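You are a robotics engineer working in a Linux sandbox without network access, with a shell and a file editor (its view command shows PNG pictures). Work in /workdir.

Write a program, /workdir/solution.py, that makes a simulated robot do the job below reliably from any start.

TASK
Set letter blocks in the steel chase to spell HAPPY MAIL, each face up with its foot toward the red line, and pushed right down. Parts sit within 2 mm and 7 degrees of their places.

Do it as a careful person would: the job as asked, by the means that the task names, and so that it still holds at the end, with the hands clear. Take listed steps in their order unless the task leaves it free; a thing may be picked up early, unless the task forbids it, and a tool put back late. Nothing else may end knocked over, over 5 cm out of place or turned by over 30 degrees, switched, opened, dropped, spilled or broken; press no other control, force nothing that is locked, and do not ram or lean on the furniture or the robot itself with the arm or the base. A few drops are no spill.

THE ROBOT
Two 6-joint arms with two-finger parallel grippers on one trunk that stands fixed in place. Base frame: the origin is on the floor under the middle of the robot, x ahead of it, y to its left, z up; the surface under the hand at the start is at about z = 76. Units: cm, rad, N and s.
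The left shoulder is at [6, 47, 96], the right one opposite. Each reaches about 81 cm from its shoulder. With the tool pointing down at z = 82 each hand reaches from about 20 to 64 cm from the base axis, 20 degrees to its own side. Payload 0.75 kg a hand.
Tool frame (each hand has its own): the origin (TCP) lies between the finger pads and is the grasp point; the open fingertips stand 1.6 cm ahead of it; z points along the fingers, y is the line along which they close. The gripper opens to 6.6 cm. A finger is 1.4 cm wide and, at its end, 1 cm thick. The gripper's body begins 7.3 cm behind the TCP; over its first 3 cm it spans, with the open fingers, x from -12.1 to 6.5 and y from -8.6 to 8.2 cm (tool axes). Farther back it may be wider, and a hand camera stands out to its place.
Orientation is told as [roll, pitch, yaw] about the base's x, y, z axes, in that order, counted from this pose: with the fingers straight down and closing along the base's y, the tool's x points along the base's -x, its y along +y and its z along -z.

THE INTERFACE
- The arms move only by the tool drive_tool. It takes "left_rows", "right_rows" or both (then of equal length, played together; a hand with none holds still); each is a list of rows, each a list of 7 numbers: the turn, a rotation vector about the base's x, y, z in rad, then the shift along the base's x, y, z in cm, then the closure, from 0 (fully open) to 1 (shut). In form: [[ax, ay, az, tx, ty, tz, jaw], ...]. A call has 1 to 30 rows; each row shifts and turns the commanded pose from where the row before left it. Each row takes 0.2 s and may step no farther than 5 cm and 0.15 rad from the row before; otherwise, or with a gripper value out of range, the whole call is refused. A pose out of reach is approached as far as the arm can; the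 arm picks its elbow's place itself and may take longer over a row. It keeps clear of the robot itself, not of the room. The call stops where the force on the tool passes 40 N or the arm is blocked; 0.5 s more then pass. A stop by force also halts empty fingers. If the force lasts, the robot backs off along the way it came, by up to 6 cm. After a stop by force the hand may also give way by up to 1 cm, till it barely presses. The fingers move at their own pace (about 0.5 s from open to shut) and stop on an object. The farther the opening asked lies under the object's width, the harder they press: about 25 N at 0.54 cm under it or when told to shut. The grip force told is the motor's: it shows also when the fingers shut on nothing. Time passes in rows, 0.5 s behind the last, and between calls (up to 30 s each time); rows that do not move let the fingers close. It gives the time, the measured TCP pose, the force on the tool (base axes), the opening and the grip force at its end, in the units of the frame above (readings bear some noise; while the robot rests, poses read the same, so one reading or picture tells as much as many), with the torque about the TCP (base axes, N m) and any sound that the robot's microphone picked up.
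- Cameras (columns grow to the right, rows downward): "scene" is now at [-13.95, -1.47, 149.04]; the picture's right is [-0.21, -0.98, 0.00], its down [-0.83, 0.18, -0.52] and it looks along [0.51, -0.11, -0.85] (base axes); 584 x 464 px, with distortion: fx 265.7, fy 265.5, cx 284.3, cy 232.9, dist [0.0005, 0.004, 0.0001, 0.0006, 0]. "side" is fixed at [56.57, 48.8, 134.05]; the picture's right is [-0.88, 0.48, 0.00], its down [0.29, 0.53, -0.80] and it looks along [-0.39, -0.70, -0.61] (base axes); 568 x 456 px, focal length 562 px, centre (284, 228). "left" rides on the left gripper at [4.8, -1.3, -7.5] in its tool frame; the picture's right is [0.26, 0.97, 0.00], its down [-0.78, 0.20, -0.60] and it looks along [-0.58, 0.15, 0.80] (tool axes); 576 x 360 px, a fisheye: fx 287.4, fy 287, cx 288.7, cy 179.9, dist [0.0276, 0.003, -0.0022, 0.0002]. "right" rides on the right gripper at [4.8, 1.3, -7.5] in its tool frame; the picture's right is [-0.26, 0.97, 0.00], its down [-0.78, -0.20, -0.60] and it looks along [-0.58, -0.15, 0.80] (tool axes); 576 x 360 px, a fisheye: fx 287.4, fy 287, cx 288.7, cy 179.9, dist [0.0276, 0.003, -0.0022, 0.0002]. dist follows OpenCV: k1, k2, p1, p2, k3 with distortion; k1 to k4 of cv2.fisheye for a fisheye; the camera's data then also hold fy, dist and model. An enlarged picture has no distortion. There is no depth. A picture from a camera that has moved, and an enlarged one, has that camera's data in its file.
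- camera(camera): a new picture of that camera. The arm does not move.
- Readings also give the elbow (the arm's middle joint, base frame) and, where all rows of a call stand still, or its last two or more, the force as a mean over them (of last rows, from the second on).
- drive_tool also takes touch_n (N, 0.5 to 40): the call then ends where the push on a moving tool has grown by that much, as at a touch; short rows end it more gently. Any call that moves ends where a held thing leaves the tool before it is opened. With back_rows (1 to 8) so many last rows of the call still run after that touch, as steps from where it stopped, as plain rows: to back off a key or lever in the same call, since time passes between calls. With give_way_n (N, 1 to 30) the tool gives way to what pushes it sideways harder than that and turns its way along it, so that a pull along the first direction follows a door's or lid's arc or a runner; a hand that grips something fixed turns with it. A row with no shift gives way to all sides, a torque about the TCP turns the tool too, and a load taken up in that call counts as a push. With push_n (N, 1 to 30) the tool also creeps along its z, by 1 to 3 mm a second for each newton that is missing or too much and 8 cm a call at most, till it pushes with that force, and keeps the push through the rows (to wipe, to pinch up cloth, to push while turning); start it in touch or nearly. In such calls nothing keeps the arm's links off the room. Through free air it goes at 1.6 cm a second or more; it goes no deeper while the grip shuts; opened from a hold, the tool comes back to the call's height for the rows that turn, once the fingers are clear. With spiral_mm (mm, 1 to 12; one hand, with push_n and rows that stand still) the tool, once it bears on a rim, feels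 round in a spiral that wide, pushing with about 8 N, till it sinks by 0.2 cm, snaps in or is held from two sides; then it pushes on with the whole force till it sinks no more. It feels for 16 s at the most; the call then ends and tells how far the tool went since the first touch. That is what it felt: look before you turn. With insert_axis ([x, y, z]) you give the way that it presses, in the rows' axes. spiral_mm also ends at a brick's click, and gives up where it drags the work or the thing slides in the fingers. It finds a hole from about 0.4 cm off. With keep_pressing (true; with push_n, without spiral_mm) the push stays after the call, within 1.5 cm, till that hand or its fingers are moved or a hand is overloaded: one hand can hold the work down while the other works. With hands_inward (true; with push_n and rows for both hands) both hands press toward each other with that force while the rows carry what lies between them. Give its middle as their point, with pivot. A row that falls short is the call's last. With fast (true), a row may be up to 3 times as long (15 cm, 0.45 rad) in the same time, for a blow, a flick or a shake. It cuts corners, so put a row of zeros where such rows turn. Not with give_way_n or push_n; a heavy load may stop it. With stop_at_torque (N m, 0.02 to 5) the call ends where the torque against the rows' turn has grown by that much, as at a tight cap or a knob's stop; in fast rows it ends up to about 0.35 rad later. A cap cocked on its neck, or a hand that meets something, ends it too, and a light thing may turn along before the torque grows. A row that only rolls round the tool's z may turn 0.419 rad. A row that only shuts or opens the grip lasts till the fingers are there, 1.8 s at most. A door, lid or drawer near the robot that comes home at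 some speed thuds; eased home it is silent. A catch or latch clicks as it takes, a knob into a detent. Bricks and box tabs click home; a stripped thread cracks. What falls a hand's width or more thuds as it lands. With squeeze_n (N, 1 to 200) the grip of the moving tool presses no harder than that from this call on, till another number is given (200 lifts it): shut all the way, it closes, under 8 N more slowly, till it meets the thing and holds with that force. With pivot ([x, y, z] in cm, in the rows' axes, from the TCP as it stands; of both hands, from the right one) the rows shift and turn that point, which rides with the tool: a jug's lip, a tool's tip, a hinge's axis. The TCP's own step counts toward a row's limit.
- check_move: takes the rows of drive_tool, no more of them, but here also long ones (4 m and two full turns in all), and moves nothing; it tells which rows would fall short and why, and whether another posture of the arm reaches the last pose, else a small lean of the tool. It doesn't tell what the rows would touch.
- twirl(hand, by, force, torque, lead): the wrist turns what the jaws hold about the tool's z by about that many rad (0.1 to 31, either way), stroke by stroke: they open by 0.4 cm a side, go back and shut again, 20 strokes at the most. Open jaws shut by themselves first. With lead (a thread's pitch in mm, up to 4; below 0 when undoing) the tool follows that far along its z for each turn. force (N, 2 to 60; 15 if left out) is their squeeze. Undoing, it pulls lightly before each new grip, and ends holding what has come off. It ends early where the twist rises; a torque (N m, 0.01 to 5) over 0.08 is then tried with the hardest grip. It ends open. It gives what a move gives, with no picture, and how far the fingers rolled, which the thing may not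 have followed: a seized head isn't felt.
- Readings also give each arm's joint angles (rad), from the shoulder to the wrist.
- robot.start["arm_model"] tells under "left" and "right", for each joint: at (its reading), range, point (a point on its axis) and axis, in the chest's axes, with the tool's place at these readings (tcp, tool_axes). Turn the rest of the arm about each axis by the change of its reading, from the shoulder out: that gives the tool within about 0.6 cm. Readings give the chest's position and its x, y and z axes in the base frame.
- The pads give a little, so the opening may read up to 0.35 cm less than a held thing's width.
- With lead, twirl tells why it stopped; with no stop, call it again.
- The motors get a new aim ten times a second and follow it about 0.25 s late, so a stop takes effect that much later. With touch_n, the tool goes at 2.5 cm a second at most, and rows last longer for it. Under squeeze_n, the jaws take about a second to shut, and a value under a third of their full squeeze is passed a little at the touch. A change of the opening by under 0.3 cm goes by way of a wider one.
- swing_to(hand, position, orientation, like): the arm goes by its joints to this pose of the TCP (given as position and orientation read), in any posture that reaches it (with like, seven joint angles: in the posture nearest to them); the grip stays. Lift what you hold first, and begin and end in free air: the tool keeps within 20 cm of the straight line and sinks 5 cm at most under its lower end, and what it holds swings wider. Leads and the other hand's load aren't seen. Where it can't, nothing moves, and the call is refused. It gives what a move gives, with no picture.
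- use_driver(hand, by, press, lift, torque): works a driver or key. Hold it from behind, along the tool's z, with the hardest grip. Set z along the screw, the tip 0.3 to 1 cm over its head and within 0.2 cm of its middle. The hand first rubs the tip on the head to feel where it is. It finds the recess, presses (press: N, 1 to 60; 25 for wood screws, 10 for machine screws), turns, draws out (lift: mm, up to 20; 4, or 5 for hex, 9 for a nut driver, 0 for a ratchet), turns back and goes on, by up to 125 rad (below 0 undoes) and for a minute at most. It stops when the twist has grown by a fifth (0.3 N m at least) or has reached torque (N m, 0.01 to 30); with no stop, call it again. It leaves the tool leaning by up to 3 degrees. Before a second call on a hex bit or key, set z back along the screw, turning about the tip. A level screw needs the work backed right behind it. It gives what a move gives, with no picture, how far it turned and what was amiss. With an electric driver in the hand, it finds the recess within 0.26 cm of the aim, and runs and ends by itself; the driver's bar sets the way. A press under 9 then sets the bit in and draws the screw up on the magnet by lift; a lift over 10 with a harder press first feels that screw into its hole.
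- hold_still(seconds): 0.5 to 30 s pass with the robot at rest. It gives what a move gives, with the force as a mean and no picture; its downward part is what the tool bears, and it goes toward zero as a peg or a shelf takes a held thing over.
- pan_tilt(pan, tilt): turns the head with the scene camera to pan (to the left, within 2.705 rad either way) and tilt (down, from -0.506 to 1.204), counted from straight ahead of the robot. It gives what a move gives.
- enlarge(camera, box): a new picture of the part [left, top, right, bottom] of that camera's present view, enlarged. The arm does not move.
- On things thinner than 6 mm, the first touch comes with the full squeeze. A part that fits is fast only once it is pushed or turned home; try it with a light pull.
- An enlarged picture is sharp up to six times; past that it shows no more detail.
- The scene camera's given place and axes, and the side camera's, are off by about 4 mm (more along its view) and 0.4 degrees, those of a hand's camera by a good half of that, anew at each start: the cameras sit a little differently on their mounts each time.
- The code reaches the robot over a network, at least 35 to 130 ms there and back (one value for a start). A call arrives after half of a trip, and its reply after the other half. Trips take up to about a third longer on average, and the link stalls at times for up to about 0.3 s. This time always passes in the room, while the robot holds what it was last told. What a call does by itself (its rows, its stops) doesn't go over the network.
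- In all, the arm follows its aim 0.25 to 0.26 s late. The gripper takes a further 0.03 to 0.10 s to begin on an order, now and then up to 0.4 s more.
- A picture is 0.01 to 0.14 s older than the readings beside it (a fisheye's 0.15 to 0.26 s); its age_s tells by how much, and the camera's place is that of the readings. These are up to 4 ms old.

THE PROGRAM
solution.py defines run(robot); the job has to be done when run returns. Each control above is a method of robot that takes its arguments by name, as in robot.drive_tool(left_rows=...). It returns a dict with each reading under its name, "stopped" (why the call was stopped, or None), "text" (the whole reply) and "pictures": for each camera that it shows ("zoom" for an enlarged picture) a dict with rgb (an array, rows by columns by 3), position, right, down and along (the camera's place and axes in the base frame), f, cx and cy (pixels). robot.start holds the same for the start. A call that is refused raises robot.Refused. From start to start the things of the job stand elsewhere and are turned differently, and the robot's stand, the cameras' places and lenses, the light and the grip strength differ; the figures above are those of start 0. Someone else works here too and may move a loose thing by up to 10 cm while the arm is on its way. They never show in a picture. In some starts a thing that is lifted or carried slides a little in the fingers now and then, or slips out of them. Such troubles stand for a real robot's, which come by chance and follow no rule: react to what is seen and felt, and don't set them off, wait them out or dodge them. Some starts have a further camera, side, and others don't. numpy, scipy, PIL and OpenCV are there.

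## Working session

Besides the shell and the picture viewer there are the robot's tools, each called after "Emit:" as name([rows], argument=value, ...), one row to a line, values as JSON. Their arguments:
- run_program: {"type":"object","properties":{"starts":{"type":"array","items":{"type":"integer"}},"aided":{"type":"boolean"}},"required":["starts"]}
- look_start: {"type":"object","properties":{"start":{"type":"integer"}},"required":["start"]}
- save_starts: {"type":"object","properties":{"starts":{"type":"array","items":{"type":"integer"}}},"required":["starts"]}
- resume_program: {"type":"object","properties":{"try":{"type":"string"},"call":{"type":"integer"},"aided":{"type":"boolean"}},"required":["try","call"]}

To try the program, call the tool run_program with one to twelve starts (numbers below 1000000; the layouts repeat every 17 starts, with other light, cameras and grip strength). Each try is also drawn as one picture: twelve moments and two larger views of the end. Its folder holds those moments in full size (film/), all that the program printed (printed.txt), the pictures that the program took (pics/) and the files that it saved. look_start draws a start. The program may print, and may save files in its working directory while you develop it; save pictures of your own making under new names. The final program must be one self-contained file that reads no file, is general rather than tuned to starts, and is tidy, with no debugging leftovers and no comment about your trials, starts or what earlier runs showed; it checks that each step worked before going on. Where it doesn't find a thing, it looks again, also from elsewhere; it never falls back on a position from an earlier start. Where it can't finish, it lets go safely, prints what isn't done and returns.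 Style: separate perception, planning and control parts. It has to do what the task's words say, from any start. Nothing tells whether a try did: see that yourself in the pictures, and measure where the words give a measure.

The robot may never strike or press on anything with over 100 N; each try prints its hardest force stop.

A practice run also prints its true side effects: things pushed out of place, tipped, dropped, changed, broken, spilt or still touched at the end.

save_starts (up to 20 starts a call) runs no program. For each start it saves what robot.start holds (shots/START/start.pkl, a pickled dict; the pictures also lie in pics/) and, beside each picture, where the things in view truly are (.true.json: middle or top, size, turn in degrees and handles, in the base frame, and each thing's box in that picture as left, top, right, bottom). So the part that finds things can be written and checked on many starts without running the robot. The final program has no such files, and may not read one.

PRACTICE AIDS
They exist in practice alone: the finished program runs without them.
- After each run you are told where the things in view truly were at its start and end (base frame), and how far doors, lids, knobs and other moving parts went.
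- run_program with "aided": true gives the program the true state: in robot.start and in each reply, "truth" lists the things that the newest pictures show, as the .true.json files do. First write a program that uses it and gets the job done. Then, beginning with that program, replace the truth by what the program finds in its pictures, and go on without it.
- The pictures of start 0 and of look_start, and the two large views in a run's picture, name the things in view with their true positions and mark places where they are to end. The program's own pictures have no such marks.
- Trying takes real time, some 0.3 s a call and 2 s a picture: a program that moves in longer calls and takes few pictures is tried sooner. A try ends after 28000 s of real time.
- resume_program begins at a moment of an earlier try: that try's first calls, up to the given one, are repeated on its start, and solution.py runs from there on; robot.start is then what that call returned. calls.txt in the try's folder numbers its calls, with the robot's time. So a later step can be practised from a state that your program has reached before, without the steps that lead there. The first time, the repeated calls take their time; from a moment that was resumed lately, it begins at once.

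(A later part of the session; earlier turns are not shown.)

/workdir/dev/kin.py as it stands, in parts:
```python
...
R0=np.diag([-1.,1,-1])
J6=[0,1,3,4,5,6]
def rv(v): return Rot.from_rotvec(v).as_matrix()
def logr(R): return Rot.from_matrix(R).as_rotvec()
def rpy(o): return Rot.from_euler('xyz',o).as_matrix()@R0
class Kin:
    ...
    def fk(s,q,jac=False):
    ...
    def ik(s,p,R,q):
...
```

```bash
cd /workdir; python3 -c "import matplotlib; print(matplotlib.__version__)"; cat > dev/an1.py <<'E'
import sys; sys.path.insert(0,'/workdir/dev')
from kin import *
np.set_printoptions(precision=1,suppress=True,linewidth=200,floatmode='fixed')
log,s=pickle.load(open(sys.argv[1]+'/log.pkl','rb'))
K=Kin(s,'right')
for tag,p,R,r in log:
    qm=np.array(r['right_joint angles'])[J6]
    qp=K.ik(np.array(r['right_position']),rpy(r['right_orientation']),qm)
    qc=K.ik(p,R,qm)
    if tag=='start': q00=qm
    if tag=='go': q00=qc
    _,_,J=K.fk(qm,True); J=J.copy(); J[:3]/=100
    tau=J.T@np.r_[r['right_force'],r['right_moment']]
    print(f"{tag:5s} {r['time_s']:6.1f}",'cmd',' '.join('%6.1f'%x for x in (qc-q00)*1e3),'| err',' '.join('%6.1f'%x for x in (qc-qm)*1e3),'| pose-q',' '.join('%4.1f'%x for x in (qp-qm)*1e3),'| tau',' '.join('%5.2f'%x for x in tau))
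E
python3 dev/an1.py runs/004_start0 | head -110
```

```text
start    0.0 cmd   -0.3   -0.1   -0.4    0.1   -1.5   -0.2 | err   -0.3   -0.1   -0.4    0.1   -1.5   -0.2 | pose-q -0.3 -0.1 -0.4  0.1 -1.5 -0.2 | tau  0.04  0.12 -0.09  0.02 -0.09 -0.03
go       5.6 cmd    0.0    0.0    0.0    0.0    0.0    0.0 | err   10.4   12.0    3.5  -17.4  -14.2    7.9 | pose-q  0.0  1.5 -0.7  1.5  0.4 -0.4 | tau -0.33 -2.03 -1.81 -0.18 -0.22  0.01
hold     7.1 cmd    0.0    0.0   -0.0   -0.0    0.0    0.0 | err   10.4    8.0    3.5  -19.4  -13.2   13.9 | pose-q -0.2 -0.3 -0.2  0.6  0.9 -0.2 | tau -0.12 -1.14 -0.54 -0.12  0.28  0.00
hold     8.7 cmd    0.0    0.0   -0.0   -0.0    0.0    0.0 | err   10.4    8.0    1.5  -19.4  -13.2   13.9 | pose-q  0.2 -0.5 -0.4  0.6 -0.7 -0.8 | tau -0.47 -0.95 -0.36 -0.27  0.25 -0.04
hold    10.2 cmd    0.0    0.0   -0.0   -0.0    0.0    0.0 | err    9.4    8.0    1.5  -19.4  -13.2   13.9 | pose-q -0.8  0.6 -0.4  2.4 -0.7 -1.6 | tau  0.08 -0.83 -0.49 -0.04  0.10 -0.03
hold    11.7 cmd    0.0    0.0   -0.0   -0.0    0.0    0.0 | err    9.4    7.0    1.5  -19.4  -13.2   13.9 | pose-q -0.1  0.4 -0.6  1.1  0.4 -0.3 | tau -0.07 -0.86 -0.11 -0.10  0.38 -0.02
step    12.5 cmd    4.0    4.0    4.0    4.0    4.0    4.0 | err   11.4    9.0    5.5  -22.4  -14.2   17.9 | pose-q  0.8  0.6 -0.8 -0.0 -0.4  0.2 | tau -0.22 -0.85  0.08 -0.17  0.22 -0.04
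step    13.2 cmd    8.0    8.0    8.0    8.0    8.0    8.0 | err   11.4    8.0    7.5  -20.4  -17.2   19.9 | pose-q -0.0 -0.9  1.0 -0.3 -1.5  0.8 | tau  0.11 -1.40 -0.95 -0.04 -0.27 -0.06
step    14.0 cmd   12.0   12.0   12.0   12.0   12.0   12.0 | err   12.4   10.0    8.5  -21.4  -13.2   23.9 | pose-q  0.4  0.1  1.5  1.6 -1.1 -0.7 | tau -0.29 -1.67 -1.61 -0.17 -0.47 -0.05
step    14.7 cmd   16.0   16.0   16.0   16.0   16.0   16.0 | err   12.4    9.0    8.5  -21.4  -12.2   27.9 | pose-q -0.4  0.9 -2.7 -1.8  1.6  0.6 | tau -0.66 -1.88 -1.75 -0.35 -0.54 -0.06
step    15.5 cmd   20.0   20.0   20.0   20.0   20.0   20.0 | err   13.4   11.0    7.5  -18.4  -12.2   20.9 | pose-q  1.3  0.7 -0.6  0.6 -1.3 -0.0 | tau -0.22 -1.05 -0.89 -0.20 -0.39 -0.06
step    16.2 cmd   24.0   24.0   24.0   24.0   24.0   24.0 | err   12.4   10.0   11.5  -16.4  -11.2   21.9 | pose-q  0.5  0.2  0.1  0.7  0.2 -1.5 | tau -0.35 -1.74 -1.99 -0.27 -0.82 -0.06
step    17.0 cmd   28.0   28.0   28.0   28.0   28.0   28.0 | err   12.4   12.0    7.5  -16.4  -11.2   16.9 | pose-q  0.5  1.2  0.3  0.2  0.7 -0.4 | tau  0.37 -1.53 -1.12  0.07 -0.31 -0.03
step    17.7 cmd   32.0   32.0   32.0   32.0   32.0   32.0 | err    9.4    9.0    9.5  -15.4  -16.2   15.9 | pose-q -0.1  0.9 -0.6  1.2  0.4 -1.0 | tau -0.56 -1.09 -0.01 -0.33  0.26 -0.01
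step    18.5 cmd   36.0   36.0   36.0   36.0   36.0   36.0 | err   11.4   13.0    6.5  -18.4  -13.2   17.9 | pose-q  0.4  1.0 -0.8 -1.4 -0.5 -1.0 | tau -0.43 -1.81 -1.77 -0.25 -0.38 -0.04
step    19.2 cmd   40.0   40.0   40.0   40.0   40.0   40.0 | err   12.4   12.0    6.5  -16.4  -11.2   19.9 | pose-q  0.3  0.3 -0.4  0.4  0.3 -1.2 | tau -0.24 -1.56 -1.32 -0.14 -0.38  0.02
step    20.0 cmd   44.0   44.0   44.0   44.0   44.0   44.0 | err   12.4   14.0    5.5  -15.4  -12.2   23.9 | pose-q -0.6  0.7 -0.5  1.4  1.0 -0.1 | tau  0.02 -2.17 -1.83 -0.04 -0.30 -0.04
step    20.7 cmd   48.0   48.0   48.0   48.0   48.0   48.0 | err   11.4   13.0    7.5  -17.4  -12.2   17.9 | pose-q -0.4  0.8 -0.1 -0.6 -1.6  0.9 | tau -0.13 -2.10 -1.82 -0.12 -0.44 -0.08
step    21.5 cmd   52.0   52.0   52.0   52.0   52.0   52.0 | err   12.4   12.0    8.5  -16.4  -11.2   19.9 | pose-q  1.2  0.2  1.1 -0.5 -0.8 -1.1 | tau -0.20 -1.66 -1.64 -0.17 -0.36 -0.05
step    22.2 cmd   56.0   56.0   56.0   56.0   56.0   56.0 | err   12.4   14.0    5.5  -16.4   -9.2   14.9 | pose-q -0.2  0.5  1.1  0.8 -1.0 -2.1 | tau -0.61 -1.69 -1.87 -0.30 -0.66 -0.05
step    23.0 cmd   52.0   52.0   52.0   52.0   52.0   52.0 | err    8.4   10.0   -0.5  -20.4  -13.2   10.9 | pose-q  0.2  1.2 -1.3 -0.2  0.3 -1.0 | tau  0.40 -0.32  1.21  0.09  0.85 -0.02
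step    23.9 cmd   48.0   48.0   48.0   48.0   48.0   48.0 | err    6.4    6.0   -4.5  -20.4  -17.2   15.9 | pose-q  0.4  1.3 -0.9  0.4 -0.8  0.4 | tau  0.42  0.49  2.25  0.23  1.40  0.06
step    24.7 cmd   44.0   44.0   44.0   44.0   44.0   44.0 | err    9.4    2.0   -6.5  -21.4  -18.2   16.9 | pose-q  0.5  0.8  0.8  0.4 -1.3 -0.6 | tau -0.37  0.78  1.97 -0.11  1.22  0.02
step    25.4 cmd   40.0   40.0   40.0   40.0   40.0   40.0 | err    5.4   -2.0   -8.5  -21.4  -18.2   12.9 | pose-q  0.2  0.9  0.8 -1.1 -0.7 -0.9 | tau  0.05  1.54  2.85  0.04  1.49  0.03
step    26.2 cmd   36.0   36.0   36.0   36.0   36.0   36.0 | err    6.4   -6.0   -9.5  -25.4  -17.2   14.9 | pose-q  0.4  0.9  0.0 -2.0 -0.4  2.0 | tau  0.31  1.68  2.34  0.11  1.09  0.02
step    26.9 cmd   32.0   32.0   32.0   32.0   32.0   32.0 | err    9.4  -10.0   -9.5  -27.4  -19.2   15.9 | pose-q  0.7  0.4 -0.8  0.7 -0.3  1.5 | tau  0.26  1.81  2.57  0.14  1.07  0.06
step    27.7 cmd   28.0   28.0   28.0   28.0   28.0   28.0 | err    5.4  -14.0   -5.5  -24.4  -20.2   16.9 | pose-q -1.0 -0.0  0.0  0.7 -1.2  0.1 | tau  0.48  1.52  2.26  0.25  0.86  0.05
step    28.5 cmd   24.0   24.0   24.0   24.0   24.0   24.0 | err    6.4  -18.0   -9.5  -23.4  -13.2   14.9 | pose-q  0.2  0.5 -2.0  0.6  0.1 -0.3 | tau -0.17  1.37  0.55  0.02 -0.05  0.07
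step    29.2 cmd   20.0   20.0   20.0   20.0   20.0   20.0 | err    8.4  -20.0   -7.5  -24.4  -14.2   12.9 | pose-q  0.4  2.1 -1.8 -0.1  1.3  0.1 | tau -0.17  1.34  0.04  0.08 -0.38  0.07
step    30.0 cmd   16.0   16.0   16.0   16.0   16.0   16.0 | err    7.4  -24.0   -8.5  -24.4  -18.2   16.9 | pose-q  0.0  0.8  1.1 -0.6 -1.4 -1.5 | tau  0.32  2.40  1.79  0.26  0.31  0.07
step    30.8 cmd   12.0   12.0   12.0   12.0   12.0   12.0 | err    8.4  -28.0   -3.5  -26.4  -20.2   18.9 | pose-q  0.7  0.2  0.1  0.3 -0.0  1.2 | tau -0.25  2.33  1.64 -0.05  0.27  0.04
step    31.6 cmd    8.0    8.0    8.0    8.0    8.0    8.0 | err    8.4  -29.0   -2.5  -29.4  -20.2   17.9 | pose-q  0.6  1.0 -0.9 -0.4  1.7 -0.5 | tau  0.53  2.23  1.69  0.26  0.28  0.03
step    32.5 cmd    4.0    4.0    4.0    4.0    4.0    4.0 | err    4.4  -28.0   -3.5  -22.4  -19.2   13.9 | pose-q -0.3 -0.1  0.6  0.5 -0.6  0.4 | tau  0.16  1.44  0.02  0.17 -0.41  0.04
step    33.2 cmd    0.0    0.0   -0.0   -0.0    0.0    0.0 | err    7.4  -30.0   -5.5  -26.4  -20.2   14.9 | pose-q  0.8  1.2 -2.0 -0.3  1.5 -0.2 | tau  0.15  2.78  2.05  0.01  0.37 -0.01
step    34.0 cmd   -4.0   -4.0   -4.0   -4.0   -4.0   -4.0 | err    6.4  -31.0   -5.5  -25.4  -20.2   12.9 | pose-q  0.0 -0.9  0.6 -1.0 -1.5  0.1 | tau  0.14  2.73  1.89  0.15  0.24  0.06
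step    34.7 cmd   -8.0   -8.0   -8.0   -8.0   -8.0   -8.0 | err    4.4  -31.0   -4.5  -22.4  -21.2   15.9 | pose-q -0.3 -0.1  1.4 -1.0 -1.5  0.6 | tau  0.02  2.43  1.49  0.07  0.19  0.07
step    35.5 cmd  -12.0  -12.0  -12.0  -12.0  -12.0  -12.0 | err    9.4  -33.0    0.5  -26.4  -25.2   20.9 | pose-q  0.8  1.4 -0.4  0.4  1.1  1.1 | tau  0.41  2.91  1.84  0.18  0.19  0.03
step    36.2 cmd  -16.0  -16.0  -16.0  -16.0  -16.0  -16.0 | err    7.4  -34.0    1.5  -25.4  -22.2   16.9 | pose-q  0.4 -0.5 -0.3 -0.6  0.1 -0.9 | tau  0.02  2.63  2.13  0.11  0.47  0.08
step    37.0 cmd  -20.0  -20.0  -20.0  -20.0  -20.0  -20.0 | err    9.4  -33.0    2.5  -27.4  -24.2   19.9 | pose-q -0.3 -0.4  0.9  0.3 -1.0 -0.2 | tau  0.24  2.69  2.18  0.07  0.42  0.03
step    37.7 cmd  -24.0  -24.0  -24.0  -24.0  -24.0  -24.0 | err    7.4  -31.0   -1.5  -26.4  -21.2   15.9 | pose-q -0.1  0.5 -2.0  0.4  1.6 -0.9 | tau  0.11  2.66  1.91  0.14  0.42  0.04
step    38.5 cmd  -28.0  -28.0  -28.0  -28.0  -28.0  -28.0 | err    7.4  -34.0    1.5  -26.4  -21.2   21.9 | pose-q -0.0 -0.3 -0.1  0.6  0.9 -0.0 | tau -0.17  2.75  1.63  0.02  0.21  0.07
step    39.2 cmd  -32.0  -32.0  -32.0  -32.0  -32.0  -32.0 | err    6.4  -34.0    1.5  -27.4  -24.2   19.9 | pose-q -0.5 -0.0  0.5  0.6 -2.1  2.0 | tau  0.31  2.94  2.31  0.25  0.58  0.02
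step    40.0 cmd  -36.0  -36.0  -36.0  -36.0  -36.0  -36.0 | err    6.4  -35.0    2.5  -29.4  -26.2   17.9 | pose-q -0.5 -0.1  1.2  0.2 -0.9  0.1 | tau  0.22  2.84  1.93  0.18  0.41  0.03
step    40.7 cmd  -40.0  -40.0  -40.0  -40.0  -40.0  -40.0 | err    7.4  -35.0    0.5  -30.4  -25.2   20.9 | pose-q -0.7 -0.4  0.3 -1.1 -1.1  1.0 | tau -0.16  2.51  1.20  0.10  0.00  0.06
step    41.5 cmd  -44.0  -44.0  -44.0  -44.0  -44.0  -44.0 | err    5.4  -32.0   -0.5  -25.4  -25.2   21.9 | pose-q -0.7  0.9 -0.4  1.0  0.1 -1.8 | tau  0.02  2.72  1.93  0.12  0.21  0.04
step    42.2 cmd  -48.0  -48.0  -48.0  -48.0  -48.0  -48.0 | err    8.4  -31.0   -0.5  -27.4  -24.2   20.9 | pose-q  0.7  0.6  0.9  0.2 -0.9 -0.7 | tau -0.04  3.13  2.16  0.13  0.41  0.06
step    43.0 cmd  -52.0  -52.0  -52.0  -52.0  -52.0  -52.0 | err    5.4  -31.0    0.5  -28.4  -23.2   18.9 | pose-q -1.0  1.8 -0.4  1.2 -0.0  0.0 | tau  0.37  2.63  1.96  0.28  0.33  0.07
step    43.7 cmd  -56.0  -56.0  -56.0  -56.0  -56.0  -56.0 | err    5.4  -30.0    1.5  -26.4  -22.2   16.9 | pose-q -0.8  1.6 -0.2  1.4 -1.7 -0.5 | tau  0.61  1.93  0.05  0.26 -0.59  0.04
step    44.5 cmd  -52.0  -52.0  -52.0  -52.0  -52.0  -52.0 | err   11.4  -24.0    5.5  -24.4  -18.2   22.9 | pose-q  0.8  1.4  0.3  0.2 -0.7  0.8 | tau  0.06  1.65  0.70  0.08 -0.36  0.01
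step    45.4 cmd  -48.0  -48.0  -48.0  -48.0  -48.0  -48.0 | err   13.4  -20.0    9.5  -25.4  -15.2   26.9 | pose-q  0.8  1.8 -1.0 -0.9  1.0  1.1 | tau  0.02 -0.81 -2.66 -0.10 -1.48 -0.06
step    46.1 cmd  -44.0  -44.0  -44.0  -44.0  -44.0  -44.0 | err   13.4  -16.0   13.5  -25.4  -22.2   28.9 | pose-q  0.6  0.8  0.6 -1.1 -0.9  0.7 | tau  0.18  0.26 -0.70 -0.07 -0.80 -0.07
step    46.9 cmd  -40.0  -40.0  -40.0  -40.0  -40.0  -40.0 | err   12.4  -12.0   12.5  -24.4  -20.2   23.9 | pose-q -0.6  1.8 -0.3  1.7 -1.5 -0.2 | tau -0.53  0.04 -0.42 -0.31 -0.48 -0.05
step    47.6 cmd  -36.0  -36.0  -36.0  -36.0  -36.0  -36.0 | err   13.4   -8.0   16.5  -26.4  -16.2   22.9 | pose-q -0.2  1.2  0.3  0.9  0.2 -1.9 | tau -0.09 -1.15 -2.38 -0.12 -1.41 -0.04
step    48.4 cmd  -32.0  -32.0  -32.0  -32.0  -32.0  -32.0 | err   10.4   -4.0   13.5  -23.4  -15.2   22.9 | pose-q -0.6  2.0 -0.4  1.1 -0.8 -0.2 | tau  0.23 -0.82 -2.02 -0.01 -1.23 -0.02
step    49.2 cmd  -28.0  -28.0  -28.0  -28.0  -28.0  -28.0 | err    8.4   -0.0   13.5  -21.4  -16.2   21.9 | pose-q -1.1  2.7 -2.4 -0.1  1.2 -0.5 | tau -0.49 -0.99 -1.29 -0.16 -0.66  0.02
step    50.0 cmd  -24.0  -24.0  -24.0  -24.0  -24.0  -24.0 | err   11.4    4.0   14.5  -24.4  -17.2   23.9 | pose-q  0.8  1.9 -0.2 -0.9  0.4  0.5 | tau  0.03 -1.20 -1.63 -0.11 -0.70 -0.04
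step    50.7 cmd  -20.0  -20.0  -20.0  -20.0  -20.0  -20.0 | err   11.4    6.0   13.5  -25.4  -13.2   24.9 | pose-q  0.7 -0.4  1.8 -1.4 -0.4 -0.6 | tau -0.14 -1.88 -1.99 -0.15 -0.80 -0.05
step    51.5 cmd  -16.0  -16.0  -16.0  -16.0  -16.0  -16.0 | err   12.4    8.0   10.5  -21.4  -15.2   28.9 | pose-q -0.4  1.2 -1.9  1.4  1.3 -0.2 | tau -0.18 -1.09 -0.68 -0.21 -0.22 -0.07
step    52.2 cmd  -12.0  -12.0  -12.0  -12.0  -12.0  -12.0 | err   11.4    5.0   14.5  -19.4  -16.2   20.9 | pose-q  0.2 -0.5  0.8  0.7  0.8 -0.4 | tau -0.28 -1.41 -0.63 -0.24 -0.02 -0.06
step    53.0 cmd   -8.0   -8.0   -8.0   -8.0   -8.0   -8.0 | err    8.4    9.0   12.5  -18.4  -17.2   19.9 | pose-q -0.1 -0.2  0.4  1.2 -1.3 -0.3 | tau -0.10 -1.37 -0.99 -0.05 -0.30 -0.01
step    53.8 cmd   -4.0   -4.0   -4.0   -4.0   -4.0   -4.0 | err   12.4   10.0    9.5  -20.4  -15.2   23.9 | pose-q  1.3 -0.6  0.9  0.3 -1.3  0.8 | tau -0.34 -1.59 -1.57 -0.22 -0.36 -0.07
step    54.6 cmd    0.0    0.0   -0.0   -0.0    0.0    0.0 | err    9.4   10.0   12.5  -19.4  -14.2   23.9 | pose-q -0.4  1.3  0.0  0.6  0.6  0.6 | tau -0.25 -1.56 -1.41 -0.16 -0.51 -0.05
rand    55.9 cmd    3.1   -3.3   16.0    2.6  -13.4    9.0 | err    8.5    4.7    8.6  -16.8  -20.6   19.0 | pose-q -0.2 -1.3 -0.4  0.3 -0.8 -2.2 | tau -0.20 -1.55 -1.50 -0.09 -0.22  0.01
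hold    57.0 cmd    3.1   -3.3   16.0    2.6  -13.4    9.0 | err    8.5    4.7    8.6  -16.8  -20.6   19.0 | pose-q -0.4 -0.4 -1.0  2.1  0.1 -1.2 | tau  0.05 -1.05 -0.49 -0.08  0.20 -0.03
hold    59.5 cmd    3.1   -3.3   16.0    2.6  -13.4    9.0 | err    8.5    4.7    8.6  -18.8  -20.6   19.0 | pose-q  0.6  0.2  0.1 -1.2 -0.0  0.3 | tau  0.12 -0.93 -0.23 -0.05  0.32 -0.01
rand    60.5 cmd   32.6   23.7  -17.6  -31.6  -15.6    1.0 | err   12.0   12.7   -9.0  -25.0  -19.8   20.0 | pose-q  0.6  1.1 -1.7  0.7  1.2  1.4 | tau -0.57  0.78  3.65 -0.16  2.48  0.03
rand    61.8 cmd   -5.5  -31.1  -18.3  -13.6   -7.9   10.3 | err    4.9  -33.2    1.2  -21.0  -14.1   22.2 | pose-q -0.7  0.7  0.3  0.3  0.5 -0.6 | tau  0.32  2.43  1.82  0.02  0.09 -0.06
rand    63.0 cmd   26.1   -3.2   34.2  -16.6    8.8   22.6 | err   10.5   -5.2   14.7  -20.0  -14.4   16.5 | pose-q  1.2  0.9 -0.2 -0.4  1.6 -0.2 | tau  0.33 -1.04 -2.40  0.22 -1.45  0.02
rand    64.3 cmd    2.4  -18.6  -23.0  -11.4    5.5  -25.2 | err    2.7  -20.6   -2.5  -18.9  -19.7   10.7 | pose-q -0.7  0.5 -1.9  0.4  0.2  0.5 | tau  0.21  2.00  2.46  0.14  0.85  0.03
hold    65.4 cmd    2.4  -18.6  -23.0  -11.4    5.5  -25.2 | err    4.7  -20.6   -0.5  -18.9  -19.7   10.7 | pose-q  1.2 -0.7  0.6 -0.0 -2.0  0.5 | tau  0.21  1.90  2.01  0.14  0.57  0.04
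hold    67.9 cmd    2.4  -18.6  -23.0  -11.4    5.5  -25.2 | err    4.7  -18.6    1.5  -18.9  -19.7   10.7 | pose-q  0.6  1.5 -1.5 -1.1 -0.1  0.4 | tau  0.26  1.11  0.87  0.12  0.15  0.06
rand    69.1 cmd   -5.2   -4.0   13.5    5.4    8.9  -16.3 | err    5.2   -4.0   10.1  -19.0  -16.3   18.6 | pose-q -0.8  2.3 -0.5 -0.8 -0.7  1.0 | tau  0.19 -1.41 -2.75 -0.01 -1.32 -0.05
rand    70.4 cmd   19.6   37.3  -31.5   37.8   33.6   19.5 | err   15.0    7.3   -3.9  -20.6  -15.5   24.5 | pose-q  0.5  0.3  1.9 -0.3 -2.4 -0.3 | tau  0.16  1.29  4.18 -0.18  2.28 -0.04
rand    71.6 cmd    6.6   -7.8   36.5   49.0   45.0   32.9 | err    9.0  -27.9    7.0  -19.4  -10.2   19.8 | pose-q  1.2  0.7 -2.6  0.8  1.5 -0.7 | tau  0.21 -0.06 -3.73  0.10 -2.81 -0.01
hold    72.6 cmd    6.6   -7.8   36.5   49.0   45.0   32.9 | err    9.0  -27.9    7.0  -19.4  -10.2   19.8 | pose-q  0.7 -0.6 -0.3  0.7  0.5 -1.2 | tau  0.14  0.01 -3.46  0.07 -2.62 -0.00
hold    75.2 cmd    6.6   -7.8   36.5   49.0   45.0   32.9 | err    9.0  -25.9    5.0  -19.4  -11.2   19.8 | pose-q -0.0 -1.3  1.4  0.9 -1.6 -0.1 | tau -0.08 -0.05 -2.92 -0.01 -2.19 -0.05
rand    76.5 cmd   43.5  -12.4    8.2   -6.5   39.6   33.0 | err   11.9  -26.4   -6.2  -23.9  -18.6   17.0 | pose-q -0.1  0.3 -0.8 -0.6  0.1  0.2 | tau -0.03  2.69  1.75  0.07 -0.02  0.04
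rand    77.3 cmd   15.8  -55.1    1.3   17.1   25.1  -15.4 | err    5.2  -26.1   -6.2  -14.3  -23.1   13.5 | pose-q -0.2 -0.2  1.0  0.7 -1.8 -1.4 | tau  0.31  2.27  1.56 -0.01  0.15 -0.04
rand    78.6 cmd   14.3   45.6  -33.0  -16.5   23.4    1.2 | err    9.7   12.5  -10.5  -28.9  -15.8   30.2 | pose-q -0.1  0.6  0.1  1.2 -0.1  0.3 | tau  0.27  1.01  4.00  0.16  2.43  0.01
hold    79.7 cmd   14.3   45.6  -33.0  -16.5   23.4    1.2 | err    9.7   10.5   -6.5  -28.9  -15.8   29.2 | pose-q -0.4  1.1  1.0 -0.5 -0.6 -0.3 | tau  0.12  0.98  3.87  0.15  2.39  0.01
hold    82.2 cmd   14.3   45.6  -33.0  -16.5   23.4    1.2 | err   10.7    8.5   -5.5  -28.9  -15.8   29.2 | pose-q  0.1  0.2 -1.3  0.1  0.8 -1.1 | tau -0.09  0.47  2.48  0.05  1.58  0.07
rand    83.2 cmd   50.1    4.7  -15.8   -9.4  -27.3  -31.9 | err   11.5  -28.3    6.7  -18.8  -22.5   15.0 | pose-q -0.1 -0.6  0.5  0.7 -1.1  0.9 | tau -0.27 -0.43 -3.85 -0.15 -2.41  0.00
rand    84.6 cmd   15.8   14.5   32.4  -18.9   42.2   -7.2 | err    9.2  -15.5    9.9  -22.3  -14.0   20.8 | pose-q  0.3  0.5  0.7  0.7 -1.1  0.8 | tau  0.59 -0.23 -2.88  0.36 -2.15 -0.00
rand    85.6 cmd   39.4  -10.8  -18.4    6.2   25.8    4.0 | err   13.8  -30.8   -2.8  -18.2  -23.4   21.0 | pose-q  1.3 -1.0  0.4  0.4 -0.9 -0.7 | tau -0.35  2.49  1.76 -0.35  0.34 -0.12
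rand    86.9 cmd  -33.5  -35.0   12.6   24.7   -4.1  -26.9 | err    8.9  -30.1   11.1  -22.7  -24.3   20.1 | pose-q -0.0 -0.1 -0.8  0.3 -0.4 -0.7 | tau -0.10 -0.35 -4.03 -0.06 -2.53 -0.01
hold    88.0 cmd  -33.5  -35.0   12.6   24.7   -4.1  -26.9 | err    8.9  -28.1   11.1  -22.7  -24.3   20.1 | pose-q -0.1  1.3  0.3  0.3 -0.8 -0.8 | tau  0.23 -0.17 -3.75  0.05 -2.41 -0.04
hold    90.5 cmd  -33.5  -35.0   12.6   24.7   -4.1  -26.9 | err    8.9  -27.1    9.1  -22.7  -24.3   20.1 | pose-q -0.4  1.0 -0.3  0.4 -1.0  0.9 | tau -0.16  0.21 -2.92 -0.08 -2.03 -0.01
rand    91.7 cmd   21.8  -32.0  -17.8   15.5  -56.3    9.7 | err   13.2  -24.0   -9.3  -24.9  -16.4   19.6 | pose-q  1.2  0.3  0.1 -0.1  0.8  0.1 | tau -0.39  2.04  1.69 -0.09  0.56  0.04
rand    93.1 cmd  -14.5    2.7   -1.9    5.1   17.4  -19.0 | err    8.9    9.7    6.7  -28.4  -10.8   17.0 | pose-q -0.3  0.1 -0.9 -0.4 -0.5 -1.4 | tau -0.12 -1.51 -1.44  0.12 -0.57  0.10
rand    94.2 cmd   35.5   18.2   21.1   29.1   19.7   21.1 | err   12.9    9.1   10.6  -16.3  -12.5   21.0 | pose-q -0.4  0.6 -1.2  1.7  1.4  0.9 | tau -0.52 -1.63 -1.73 -0.26 -0.65 -0.04
hold    95.3 cmd   35.5   18.2   21.1   29.1   19.7   21.1 | err   12.9    9.1    8.6  -16.3  -12.5   21.0 | pose-q  0.1  0.2 -0.6  1.8 -0.8  1.3 | tau -0.09 -1.81 -1.48 -0.14 -0.41 -0.05
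hold    97.8 cmd   35.5   18.2   21.1   29.1   19.7   21.1 | err   12.9    9.1    6.6  -18.3  -14.5   19.0 | pose-q  0.4  1.3 -1.8 -0.8 -0.4  1.0 | tau -0.50 -1.10 -0.67 -0.33 -0.13 -0.08
rand    98.6 cmd  -25.7  -26.1    6.7    9.0   33.1   -0.3 | err    5.6  -28.1   -3.7  -22.4  -13.1   16.6 | pose-q  0.4  1.3 -0.8  1.0 -1.0 -0.7 | tau -0.14  2.57  1.75  0.04 -0.09  0.06
rand    99.9 cmd   26.0   35.1   28.8  -59.1   30.7    8.5 | err   15.4   14.0    8.3  -29.5  -18.5   23.4 | pose-q -0.7 -0.4  0.3  0.6  0.6 -1.7 | tau -0.42 -1.73 -1.74 -0.10 -0.36  0.07
rand   100.7 cmd   10.6    9.3    9.6    8.0   -9.0  -47.5 | err    7.0  -11.7  -10.9  -16.4  -20.2   11.4 | pose-q -0.2 -0.1  0.7  0.9  0.3 -0.2 | tau  0.01  1.94  2.13 -0.09  0.83 -0.02
rand   102.1 cmd  -20.1   27.0   -7.2    2.1  -21.2  -12.8 | err    8.3    6.0   -3.7  -24.3  -18.4   28.2 | pose-q -0.5  0.3 -0.5  1.4  2.1 -2.2 | tau -0.14  0.38  2.46 -0.15  1.77 -0.02
hold   103.2 cmd  -20.1   27.0   -7.2    2.1  -21.2  -12.8 | err    9.3    6.0   -3.7  -26.3  -16.4   25.2 | pose-q -0.2  0.1 -0.2 -0.3  0.2 -0.1 | tau  0.18 -0.07  2.16  0.04  1.62 -0.02
hold   105.7 cmd  -20.1   27.0   -7.2    2.1  -21.2  -12.8 | err    9.3    6.0   -1.7  -26.3  -16.4   25.2 | pose-q  0.1  0.5  0.8 -2.0 -0.3 -0.1 | tau  0.42  0.38  1.92  0.16  1.24  0.00
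rand   106.5 cmd   -0.3  -37.1    7.5   -2.7  -29.6  -60.0 | err   12.1  -30.1   11.1  -27.1  -17.8   16.0 | pose-q  0.3  2.0 -0.7  0.8  0.9 -1.1 | tau -0.91  0.08 -3.53 -0.28 -2.38  0.05
rand   107.8 cmd   12.8   -7.4  -13.3   -5.9   45.4   -1.2 | err   13.2   -0.5   -6.7  -23.3   -9.8   20.7 | pose-q -0.3  0.9 -0.2  0.5 -0.6 -0.6 | tau -0.56  1.53  3.47 -0.22  1.60  0.02
rand   108.6 cmd    2.2  -37.2   41.2   22.9   26.7    1.2 | err    9.6  -30.2   14.7  -19.5  -21.5   22.1 | pose-q  0.2  0.7 -0.8  1.8 -0.3  0.5 | tau -0.29 -0.31 -3.97 -0.16 -2.49 -0.05
rand   109.9 cmd    9.3   15.3   -3.8  -36.8   25.7  -48.4 | err   12.7   13.3  -11.3  -28.3  -15.5   17.6 | pose-q -1.5  0.6 -0.9  0.3  0.2 -1.2 | tau -0.08  1.01  4.07  0.11  2.64  0.07
hold   111.0 cmd    9.3   15.3   -3.8  -36.8   25.7  -48.4 | err   12.7   11.3   -9.3  -27.3  -13.5   17.6 | pose-q -1.0  0.3  0.2 -0.4  0.2 -0.0 | tau -0.37  0.56  3.46 -0.05  2.45  0.01
hold   113.5 cmd    9.3   15.3   -3.8  -36.8   25.7  -48.4 | err   12.7    9.3   -7.3  -27.3  -13.5   17.6 | pose-q -0.2 -1.0  0.1  0.2 -0.7  0.4 | tau -0.45  0.44  2.86 -0.07  2.02  0.06
rand   114.7 cmd   -6.0   -5.1  -26.1   15.3   -5.0  -10.9 | err    8.4   -9.1   -1.5  -22.1  -25.2   25.0 | pose-q  0.9  1.5 -0.8 -0.5  1.1 -1.0 | tau  0.19  1.62  2.44 -0.08  1.27 -0.02
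rand   116.0 cmd   13.0  -11.9   34.7    8.8  -11.9  -48.6 | err   13.4  -17.9    8.3  -24.6  -18.0   15.3 | pose-q  1.5 -0.8 -0.2 -0.9 -0.5  0.9 | tau -0.71 -0.54 -3.42 -0.16 -2.16  0.08
rand   117.2 cmd  -32.7   27.2   -1.3   -7.1   41.1  -32.1 | err    5.7   13.2   -9.7  -24.5  -10.1   19.9 | pose-q  0.0  1.0 -1.2 -1.2  0.2 -0.9 | tau  0.24  1.11  4.36  0.16  2.44  0.04
rand   118.5 cmd  -11.8   14.7  -16.6  -15.3  -40.1   18.2 | err    9.6   -1.4  -13.0  -24.7  -14.3   23.2 | pose-q  0.4  0.3 -0.5 -1.6  0.1  1.3 | tau -0.42  1.57  2.86 -0.12  1.58  0.00
hold   119.6 cmd  -11.8   14.7  -16.6  -15.3  -40.1   18.2 | err    9.6   -1.4  -11.0  -24.7  -14.3   23.2 | pose-q  0.5  1.8 -1.7 -1.6  1.8  1.5 | tau -0.38  0.98  2.23 -0.08  1.38  0.02
hold   122.1 cmd  -11.8   14.7  -16.6  -15.3  -40.1   18.2 | err    9.6   -1.4  -10.0  -22.7  -13.3   23.2 | pose-q  0.4  0.7 -1.0  2.1  0.4 -0.4 | tau -0.09  1.01  2.57 -0.00  1.56 -0.02Traceback (most recent call last):
  File "<string>", line 1, in <module>
    import matplotlib; print(matplotlib.__version__)
    ^^^^^^^^^^^^^^^^^
ModuleNotFoundError: No module named 'matplotlib'
Exception ignored on flushing sys.stdout:
BrokenPipeError: [Errno 32] Broken pipe
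```

```bash
cd /workdir; python3 dev/an1.py runs/004_start1 | sed -n '1,3p;18,24p;40,52p;58,62p' | cut -c1-110; fc-list 2>/dev/null | head; find / -name "*.ttf" 2>/dev/null | head
cat > dev/cam.py <<'E'
import cv2
class Cam:
    def __init__(s,pic):
        s.rgb=pic.get('rgb'); s.p=np.array(pic['position'],float)
        s.R=Rot.from_matrix(np.array([pic['right'],pic['down'],pic['along']],float).T).as_matrix()
        s.f=np.array([pic['f'],pic.get('fy',pic['f'])]); s.c=np.array([pic['cx'],pic['cy']])
        s.model=pic.get('model'); s.k=np.array(pic.get('dist',[0]*5),float)
    def pc(s,X):
        X=np.asarray(X,float); z=np.maximum(X[...,2:],1e-6)
        if s.model=='fisheye':
            r=np.maximum(np.linalg.norm(X[...,:2],axis=-1,keepdims=True),1e-9); t=np.arctan2(r,X[...,2:]); t2=t*t; k=s.k
            u=X[...,:2]/r*t*(1+t2*(k[0]+t2*(k[1]+t2*(k[2]+t2*k[3]))))
        else:
            u=X[...,:2]/z
            if s.model=='radial':
                k=s.k; x,y=u[...,0],u[...,1]; r2=x*x+y*y; g=1+r2*(k[0]+r2*(k[1]+r2*k[4]))
                u=np.stack([x*g+2*k[2]*x*y+k[3]*(r2+2*x*x),y*g+k[2]*(r2+2*y*y)+2*k[3]*x*y],-1)
        return u*s.f+s.c
    def proj(s,P): return s.pc((np.asarray(P,float)-s.p)@s.R)
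    def ray(s,uv):
        u=(np.asarray(uv,float)-s.c)/s.f
        if s.model=='fisheye':
            d=np.maximum(np.linalg.norm(u,axis=-1,keepdims=True),1e-9); t=d.copy(); k=s.k
            for _ in range(8):
                t2=t*t; t=d/(1+t2*(k[0]+t2*(k[1]+t2*(k[2]+t2*k[3]))))
            return np.concatenate([u/d*np.sin(t),np.cos(t)],-1)
        v=np.concatenate([u,np.ones_like(u[...,:1])],-1); return v/np.linalg.norm(v,axis=-1,keepdims=True)
E
cat > dev/simple.py <<'E'
def pose(yaw,lean=0):
    return rv([0,0,yaw])@R0@rv([0,lean,0])
class Simple:
    def __init__(s,robot,side):
        s.rb=robot; s.side=side; s.K=Kin(robot.start,side); s.p=np.array(robot.start[side+'_position']); s.yaw=0; s.lean=0; s.r=robot.start; s.jaw=0
    def go(s,p,yaw=None,lean=None,jaw=None,hold=1,step=2.5,**kw):
        yaw=s.yaw if yaw is None else yaw; lean=s.lean if lean is None else lean; s.jaw=s.jaw if jaw is None else jaw
        p=np.array(p,float)
        n=int(max(1,np.ceil(np.linalg.norm(p-s.p)/step),np.ceil(np.hypot(yaw-s.yaw,lean-s.lean)/0.14)))
        rows=[]
        for i in range(n):
            a,b=i/n,(i+1)/n
            Ra=pose(s.yaw+a*(yaw-s.yaw),s.lean+a*(lean-s.lean)); Rb=pose(s.yaw+b*(yaw-s.yaw),s.lean+b*(lean-s.lean))
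            rows.append([*logr(Rb@Ra.T),*((p-s.p)/n),s.jaw])
        rows+=[[0]*6+[s.jaw]]*hold
        for i in range(0,len(rows),30):
            s.r=s.rb.drive_tool(**{s.side+'_rows':rows[i:i+30]},**kw)
            if s.r['stopped']: print('STOP',s.r['text'])
        s.p,s.yaw,s.lean=p,yaw,lean
        return s.r
E
cat dev/kin.py dev/cam.py dev/simple.py > solution.py; cat >> solution.py <<'E'
def run(robot):
    log=[]
    A={k:Simple(robot,k) for k in('left','right')}
    th={(t['name'],tuple(t['centre'])):t for t in robot.start['truth']}
    def shot(tag,a,box=None):
        r=robot.camera(camera=a.side) if box is None else robot.enlarge(camera=a.side,box=[int(b) for b in box])
        pic=list(r['pictures'].values())[0]
        log.append((tag,a.side,{k:v for k,v in a.r.items() if k not in('pictures','truth')},pic))
        return pic
    A['left'].go([32,32,108])
    a=A['right']
    for p,yaw in (([30,-9,88],0),([30,-17,83],0),([30,-9,83],0),([30,-2,83],0),([30,-2,83],1.57),([30,-9,82],1.57),([30,-17,82],1.57),([30,-20,82],1.57),([30,-17,86],1.57),([29,-12,86],3.14)):
        a.go(p,yaw,hold=3)
        shot('chase',a); shot('chasez',a,[170,0,410,200])
    for side in('right','left'):
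        a=A[side]; sg=1 if side=='right' else -1
        seen=set()
        for (n,c),t in sorted(th.items(),key=lambda kv:kv[0][1][1]):
            if 'letter' not in n or (c[1]>-1)==(side=='right'): continue
            yaw=sg*3.4; lean=0.4
            R=pose(yaw,lean)
            camoff=R@np.array([4.8,1.3*sg,-7.5])
            p=np.array([c[0],c[1],t['foot_top_z'][1]+12.0])-camoff
            if a.lean==0: a.go(p+[0,0,6],yaw,lean)
            a.go(p,yaw,lean,hold=3)
            cam=Cam(shot('lf '+n,a))
            u=cam.proj([c[0],c[1],t['foot_top_z'][1]])
            shot('lz '+n,a,[u[0]-60,max(0,u[1]-60),u[0]+60,u[1]+60])
        a.go(a.p+[0,0,8]); a.go([32,-sg*32,108],0,0)
    a=A['right']
    a.go([32,-25,100])
    for side in ('right','left'):
      a=A[side]
      for j in (0,0.25,0.5,0.7,0.85,1):
        a.go(a.p,jaw=j,hold=4); shot('jaw',a)
    pickle.dump((log,{k:v for k,v in robot.start.items() if k!='pictures'}),open('log.pkl','wb'))
E
```

```text
start    0.0 cmd    0.4   -1.5    2.0    0.9   -0.8   -0.5 | err    0.4   -1.5    2.0    0.9   -0.8   -0.5 | p
go       5.6 cmd    0.0    0.0    0.0    0.0    0.0    0.0 | err    3.2    6.4   14.4  -17.6  -32.5    7.6 | p
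hold     7.1 cmd    0.0    0.0   -0.0   -0.0    0.0    0.0 | err    5.2    6.4   11.4  -21.6  -28.5   14.6 | p
step    20.9 cmd   48.0   48.0   48.0   48.0   48.0   48.0 | err   11.2   14.4    0.4  -17.6  -15.5   17.6 | p
step    21.7 cmd   52.0   52.0   52.0   52.0   52.0   52.0 | err   12.2   12.4    4.4  -16.6  -17.5   19.6 | p
step    22.4 cmd   56.0   56.0   56.0   56.0   56.0   56.0 | err   12.2   13.4    2.4  -17.6  -16.5   14.6 | p
step    23.2 cmd   52.0   52.0   52.0   52.0   52.0   52.0 | err    6.2    7.4   -1.6  -21.6  -24.5   10.6 | p
step    23.9 cmd   48.0   48.0   48.0   48.0   48.0   48.0 | err    6.2    3.4   -5.6  -22.6  -21.5    8.6 | p
step    24.7 cmd   44.0   44.0   44.0   44.0   44.0   44.0 | err    7.2   -0.6   -9.6  -22.6  -23.5   16.6 | p
step    25.5 cmd   40.0   40.0   40.0   40.0   40.0   40.0 | err    5.2   -4.6  -13.6  -19.6  -20.5   12.6 | p
step    37.8 cmd  -24.0  -24.0  -24.0  -24.0  -24.0  -24.0 | err    7.2  -31.6    4.4  -27.6  -31.5   22.6 | p
step    38.7 cmd  -28.0  -28.0  -28.0  -28.0  -28.0  -28.0 | err    8.2  -32.6    6.4  -28.6  -34.5   19.6 | p
step    39.4 cmd  -32.0  -32.0  -32.0  -32.0  -32.0  -32.0 | err    6.2  -32.6    5.4  -27.6  -32.5   17.6 | p
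step    40.3 cmd  -36.0  -36.0  -36.0  -36.0  -36.0  -36.0 | err    7.2  -35.6    6.4  -29.6  -33.5   17.6 | p
step    41.1 cmd  -40.0  -40.0  -40.0  -40.0  -40.0  -40.0 | err    7.2  -35.6    6.4  -28.6  -33.5   16.6 | p
step    41.8 cmd  -44.0  -44.0  -44.0  -44.0  -44.0  -44.0 | err    5.2  -30.6    5.4  -21.6  -32.5   14.6 | p
step    42.6 cmd  -48.0  -48.0  -48.0  -48.0  -48.0  -48.0 | err    2.2  -34.6    8.4  -25.6  -35.5   12.6 | p
step    43.5 cmd  -52.0  -52.0  -52.0  -52.0  -52.0  -52.0 | err    7.2  -35.6   11.4  -28.6  -35.5   18.6 | p
step    44.3 cmd  -56.0  -56.0  -56.0  -56.0  -56.0  -56.0 | err   10.2  -37.6   16.4  -28.6  -37.5   25.6 | p
step    45.1 cmd  -52.0  -52.0  -52.0  -52.0  -52.0  -52.0 | err   12.2  -31.6   20.4  -21.6  -30.5   27.6 | p
step    45.9 cmd  -48.0  -48.0  -48.0  -48.0  -48.0  -48.0 | err   13.2  -27.6   19.4  -24.6  -31.5   24.6 | p
step    46.7 cmd  -44.0  -44.0  -44.0  -44.0  -44.0  -44.0 | err   10.2  -23.6   16.4  -20.6  -27.5   23.6 | p
step    47.5 cmd  -40.0  -40.0  -40.0  -40.0  -40.0  -40.0 | err   10.2  -18.6   18.4  -23.6  -27.5   25.6 | p
step    52.2 cmd  -16.0  -16.0  -16.0  -16.0  -16.0  -16.0 | err   12.2    5.4   16.4  -21.6  -25.5   24.6 | p
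step    53.1 cmd  -12.0  -12.0  -12.0  -12.0  -12.0  -12.0 | err   11.2    1.4   16.4  -19.6  -28.5   18.6 | p
step    53.9 cmd   -8.0   -8.0   -8.0   -8.0   -8.0   -8.0 | err   13.2    5.4   19.4  -20.6  -26.5   20.6 | p
step    54.6 cmd   -4.0   -4.0   -4.0   -4.0   -4.0   -4.0 | err   12.2    2.4   17.4  -18.6  -25.5   23.6 | p
step    55.4 cmd    0.0   -0.0    0.0   -0.0   -0.0    0.0 | err    9.2    6.4   13.4  -19.6  -21.5   16.6 | p
```

Emit:
run_program(starts=[14], aided=true)

```text
start 14: the program ran to its end; ended at 96 s after 104 calls; force stops 0; side effects: none; picture: runs/005_start14/film.png
truly, at the start (base frame, cm): letter h block middle [43.8, -7.5, 77.6], turned -150.0 degrees; letter a block middle [38.9, -19.9, 77.6], turned 174.0 degrees; letter p block middle [38.9, -3.4, 77.6], turned -3.0 degrees; letter p block middle [42.9, -18.2, 77.6], turned -169.0 degrees; letter y block middle [38.9, -9.0, 77.6], turned -101.0 degrees; letter m block middle [27.8, -27.8, 77.2], turned -143.0 degrees; letter a block middle [44.3, 7.0, 77.6], turned -82.0 degrees; letter i block middle [44.3, 1.8, 77.6], turned -90.0 degrees; letter l block middle [38.6, 9.4, 77.6], turned 102.0 degrees; letter e block middle [38.9, -14.2, 77.6], turned -78.0 degrees; letter r block middle [44.3, -14.6, 77.6], turned -100.0 degrees; letter t block middle [44.3, -25.1, 77.6], turned -81.0 degrees; type tray middle [41.6, -9.0, 76.5], turned -90.0 degrees; steel chase middle [29.2, -9.0, 76.7], turned -90.0 degrees; letter s block middle [44.3, -3.7, 77.6], turned -101.0 degrees; letter o block middle [38.9, 1.8, 77.6], turned -95.0 degrees
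truly, at the end (base frame, cm): letter h block middle [43.8, -7.5, 77.6], turned -150.0 degrees; letter a block middle [38.9, -19.9, 77.6], turned 174.0 degrees; letter p block middle [38.7, -3.6, 77.6], turned 7.0 degrees; letter p block middle [42.9, -18.2, 77.6], turned -169.0 degrees; letter y block middle [38.9, -9.0, 77.6], turned -101.0 degrees; letter m block middle [27.8, -27.8, 77.2], turned -143.0 degrees; letter a block middle [44.3, 7.0, 77.6], turned -82.0 degrees; letter i block middle [44.3, 1.8, 77.6], turned -90.0 degrees; letter l block middle [38.6, 9.4, 77.6], turned 102.0 degrees; letter t block middle [44.3, -25.1, 77.6], turned -81.0 degrees; letter e block middle [38.9, -14.2, 77.6], turned -78.0 degrees; letter r block middle [44.3, -14.6, 77.6], turned -100.0 degrees; steel chase middle [29.2, -9.0, 76.7], turned -90.0 degrees; type tray middle [41.6, -9.0, 76.5], turned -90.0 degrees; card scrap middle [54.5, -23.5, 76.0], turned -76.0 degrees; letter s block middle [44.3, -3.7, 77.6], turned -101.0 degrees
```

```bash
cd /workdir; cat runs/005_start14/printed.txt; python3 - <<'E'
import pickle,numpy as np
from PIL import Image
log,s=pickle.load(open('runs/005_start14/log.pkl','rb'))
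def sheet(items,cols,name,sc=1):
    ims=[Image.fromarray(p['rgb']) for p in items]
    ims=[i.resize((int(i.size[0]*sc),int(i.size[1]*sc)),Image.LANCZOS) for i in ims]
    w=max(i.size[0] for i in ims); h=max(i.size[1] for i in ims)
    W=Image.new('RGB',(w*cols,h*((len(ims)+cols-1)//cols)))
    for j,i in enumerate(ims): W.paste(i,((j%cols)*w,(j//cols)*h))
    W.save(name)
sheet([l[3] for l in log if l[0]=='chase'],3,'pics/a.png')
sheet([l[3] for l in log if l[0].startswith('lz')],5,'pics/b.png',0.6)
for l in log: print(l[0],l[1],l[2][l[1]+'_position'],l[2][l[1]+'_orientation'],l[3]['rgb'].shape,l[3]['f']) if l[0][:2]in('lz','ch') else 0
E
```

```text
chase right [30.15, -9.18, 88.53] [0.0, -0.002, 0.0] (360, 576, 3) 287.4
chasez right [30.15, -9.18, 88.53] [0.0, -0.002, 0.0] (576, 576, 3) 567.5
chase right [29.77, -17.34, 82.51] [-0.021, 0.015, -0.002] (360, 576, 3) 287.4
chasez right [29.77, -17.34, 82.51] [-0.021, 0.015, -0.002] (576, 576, 3) 567.5
chase right [29.86, -9.52, 83.31] [-0.001, -0.002, 0.0] (360, 576, 3) 287.4
chasez right [29.86, -9.52, 83.31] [-0.001, -0.002, 0.0] (576, 576, 3) 567.5
chase right [29.83, -2.42, 83.2] [-0.003, -0.002, 0.0] (360, 576, 3) 287.4
chasez right [29.83, -2.42, 83.2] [-0.003, -0.002, 0.0] (576, 576, 3) 567.5
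chase right [29.77, -2.23, 83.14] [0.016, 0.005, 1.571] (360, 576, 3) 287.4
chasez right [29.77, -2.23, 83.14] [0.016, 0.005, 1.571] (576, 576, 3) 567.5
chase right [29.87, -9.43, 80.87] [0.033, 0.03, 1.571] (360, 576, 3) 287.4
chasez right [29.87, -9.43, 80.87] [0.033, 0.03, 1.571] (576, 576, 3) 567.5
chase right [29.61, -17.3, 81.33] [0.033, 0.024, 1.573] (360, 576, 3) 287.4
chasez right [29.61, -17.3, 81.33] [0.033, 0.024, 1.573] (576, 576, 3) 567.5
chase right [29.73, -20.29, 81.54] [0.035, 0.021, 1.571] (360, 576, 3) 287.4
chasez right [29.73, -20.29, 81.54] [0.035, 0.021, 1.571] (576, 576, 3) 567.5
chase right [29.61, -17.6, 85.08] [0.037, 0.024, 1.573] (360, 576, 3) 287.4
chasez right [29.61, -17.6, 85.08] [0.037, 0.024, 1.573] (576, 576, 3) 567.5
chase right [28.96, -12.24, 86.24] [0.019, -0.014, 3.135] (360, 576, 3) 287.4
chasez right [28.96, -12.24, 86.24] [0.019, -0.014, 3.135] (576, 576, 3) 567.5
lz letter m block right [26.11, -26.9, 82.43] [0.009, 0.391, -2.88] (576, 576, 3) 1237.3
lz letter t block right [42.3, -24.27, 82.34] [0.01, 0.38, -2.878] (576, 576, 3) 1223.2
lz letter a block right [37.09, -19.25, 82.05] [0.018, 0.373, -2.876] (576, 576, 3) 1233.7
lz letter p block right [40.68, -17.43, 82.4] [0.012, 0.381, -2.876] (576, 576, 3) 1207.1
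lz letter r block right [42.35, -14.0, 82.28] [0.014, 0.38, -2.88] (576, 576, 3) 1227.8
lz letter e block right [36.93, -13.84, 80.95] [0.034, 0.358, -2.873] (576, 576, 3) 1229.0
lz letter y block right [37.09, -8.4, 82.24] [0.018, 0.382, -2.877] (576, 576, 3) 1234.9
lz letter h block right [41.73, -6.76, 82.1] [0.016, 0.38, -2.877] (576, 576, 3) 1215.1
lz letter s block right [42.48, -3.19, 81.95] [0.016, 0.378, -2.88] (576, 576, 3) 1236.1
lz letter p block right [36.98, -3.13, 80.19] [0.044, 0.356, -2.869] (576, 576, 3) 1234.9
lz letter i block left [42.4, 1.02, 82.45] [-0.016, 0.386, 2.878] (576, 576, 3) 1225.5
lz letter o block left [36.91, 1.67, 80.46] [-0.046, 0.361, 2.872] (576, 576, 3) 1233.7
lz letter a block left [42.11, 6.61, 80.22] [-0.044, 0.356, 2.869] (576, 576, 3) 1214.0
lz letter l block left [36.57, 9.15, 80.72] [-0.044, 0.359, 2.871] (576, 576, 3) 1226.7
```

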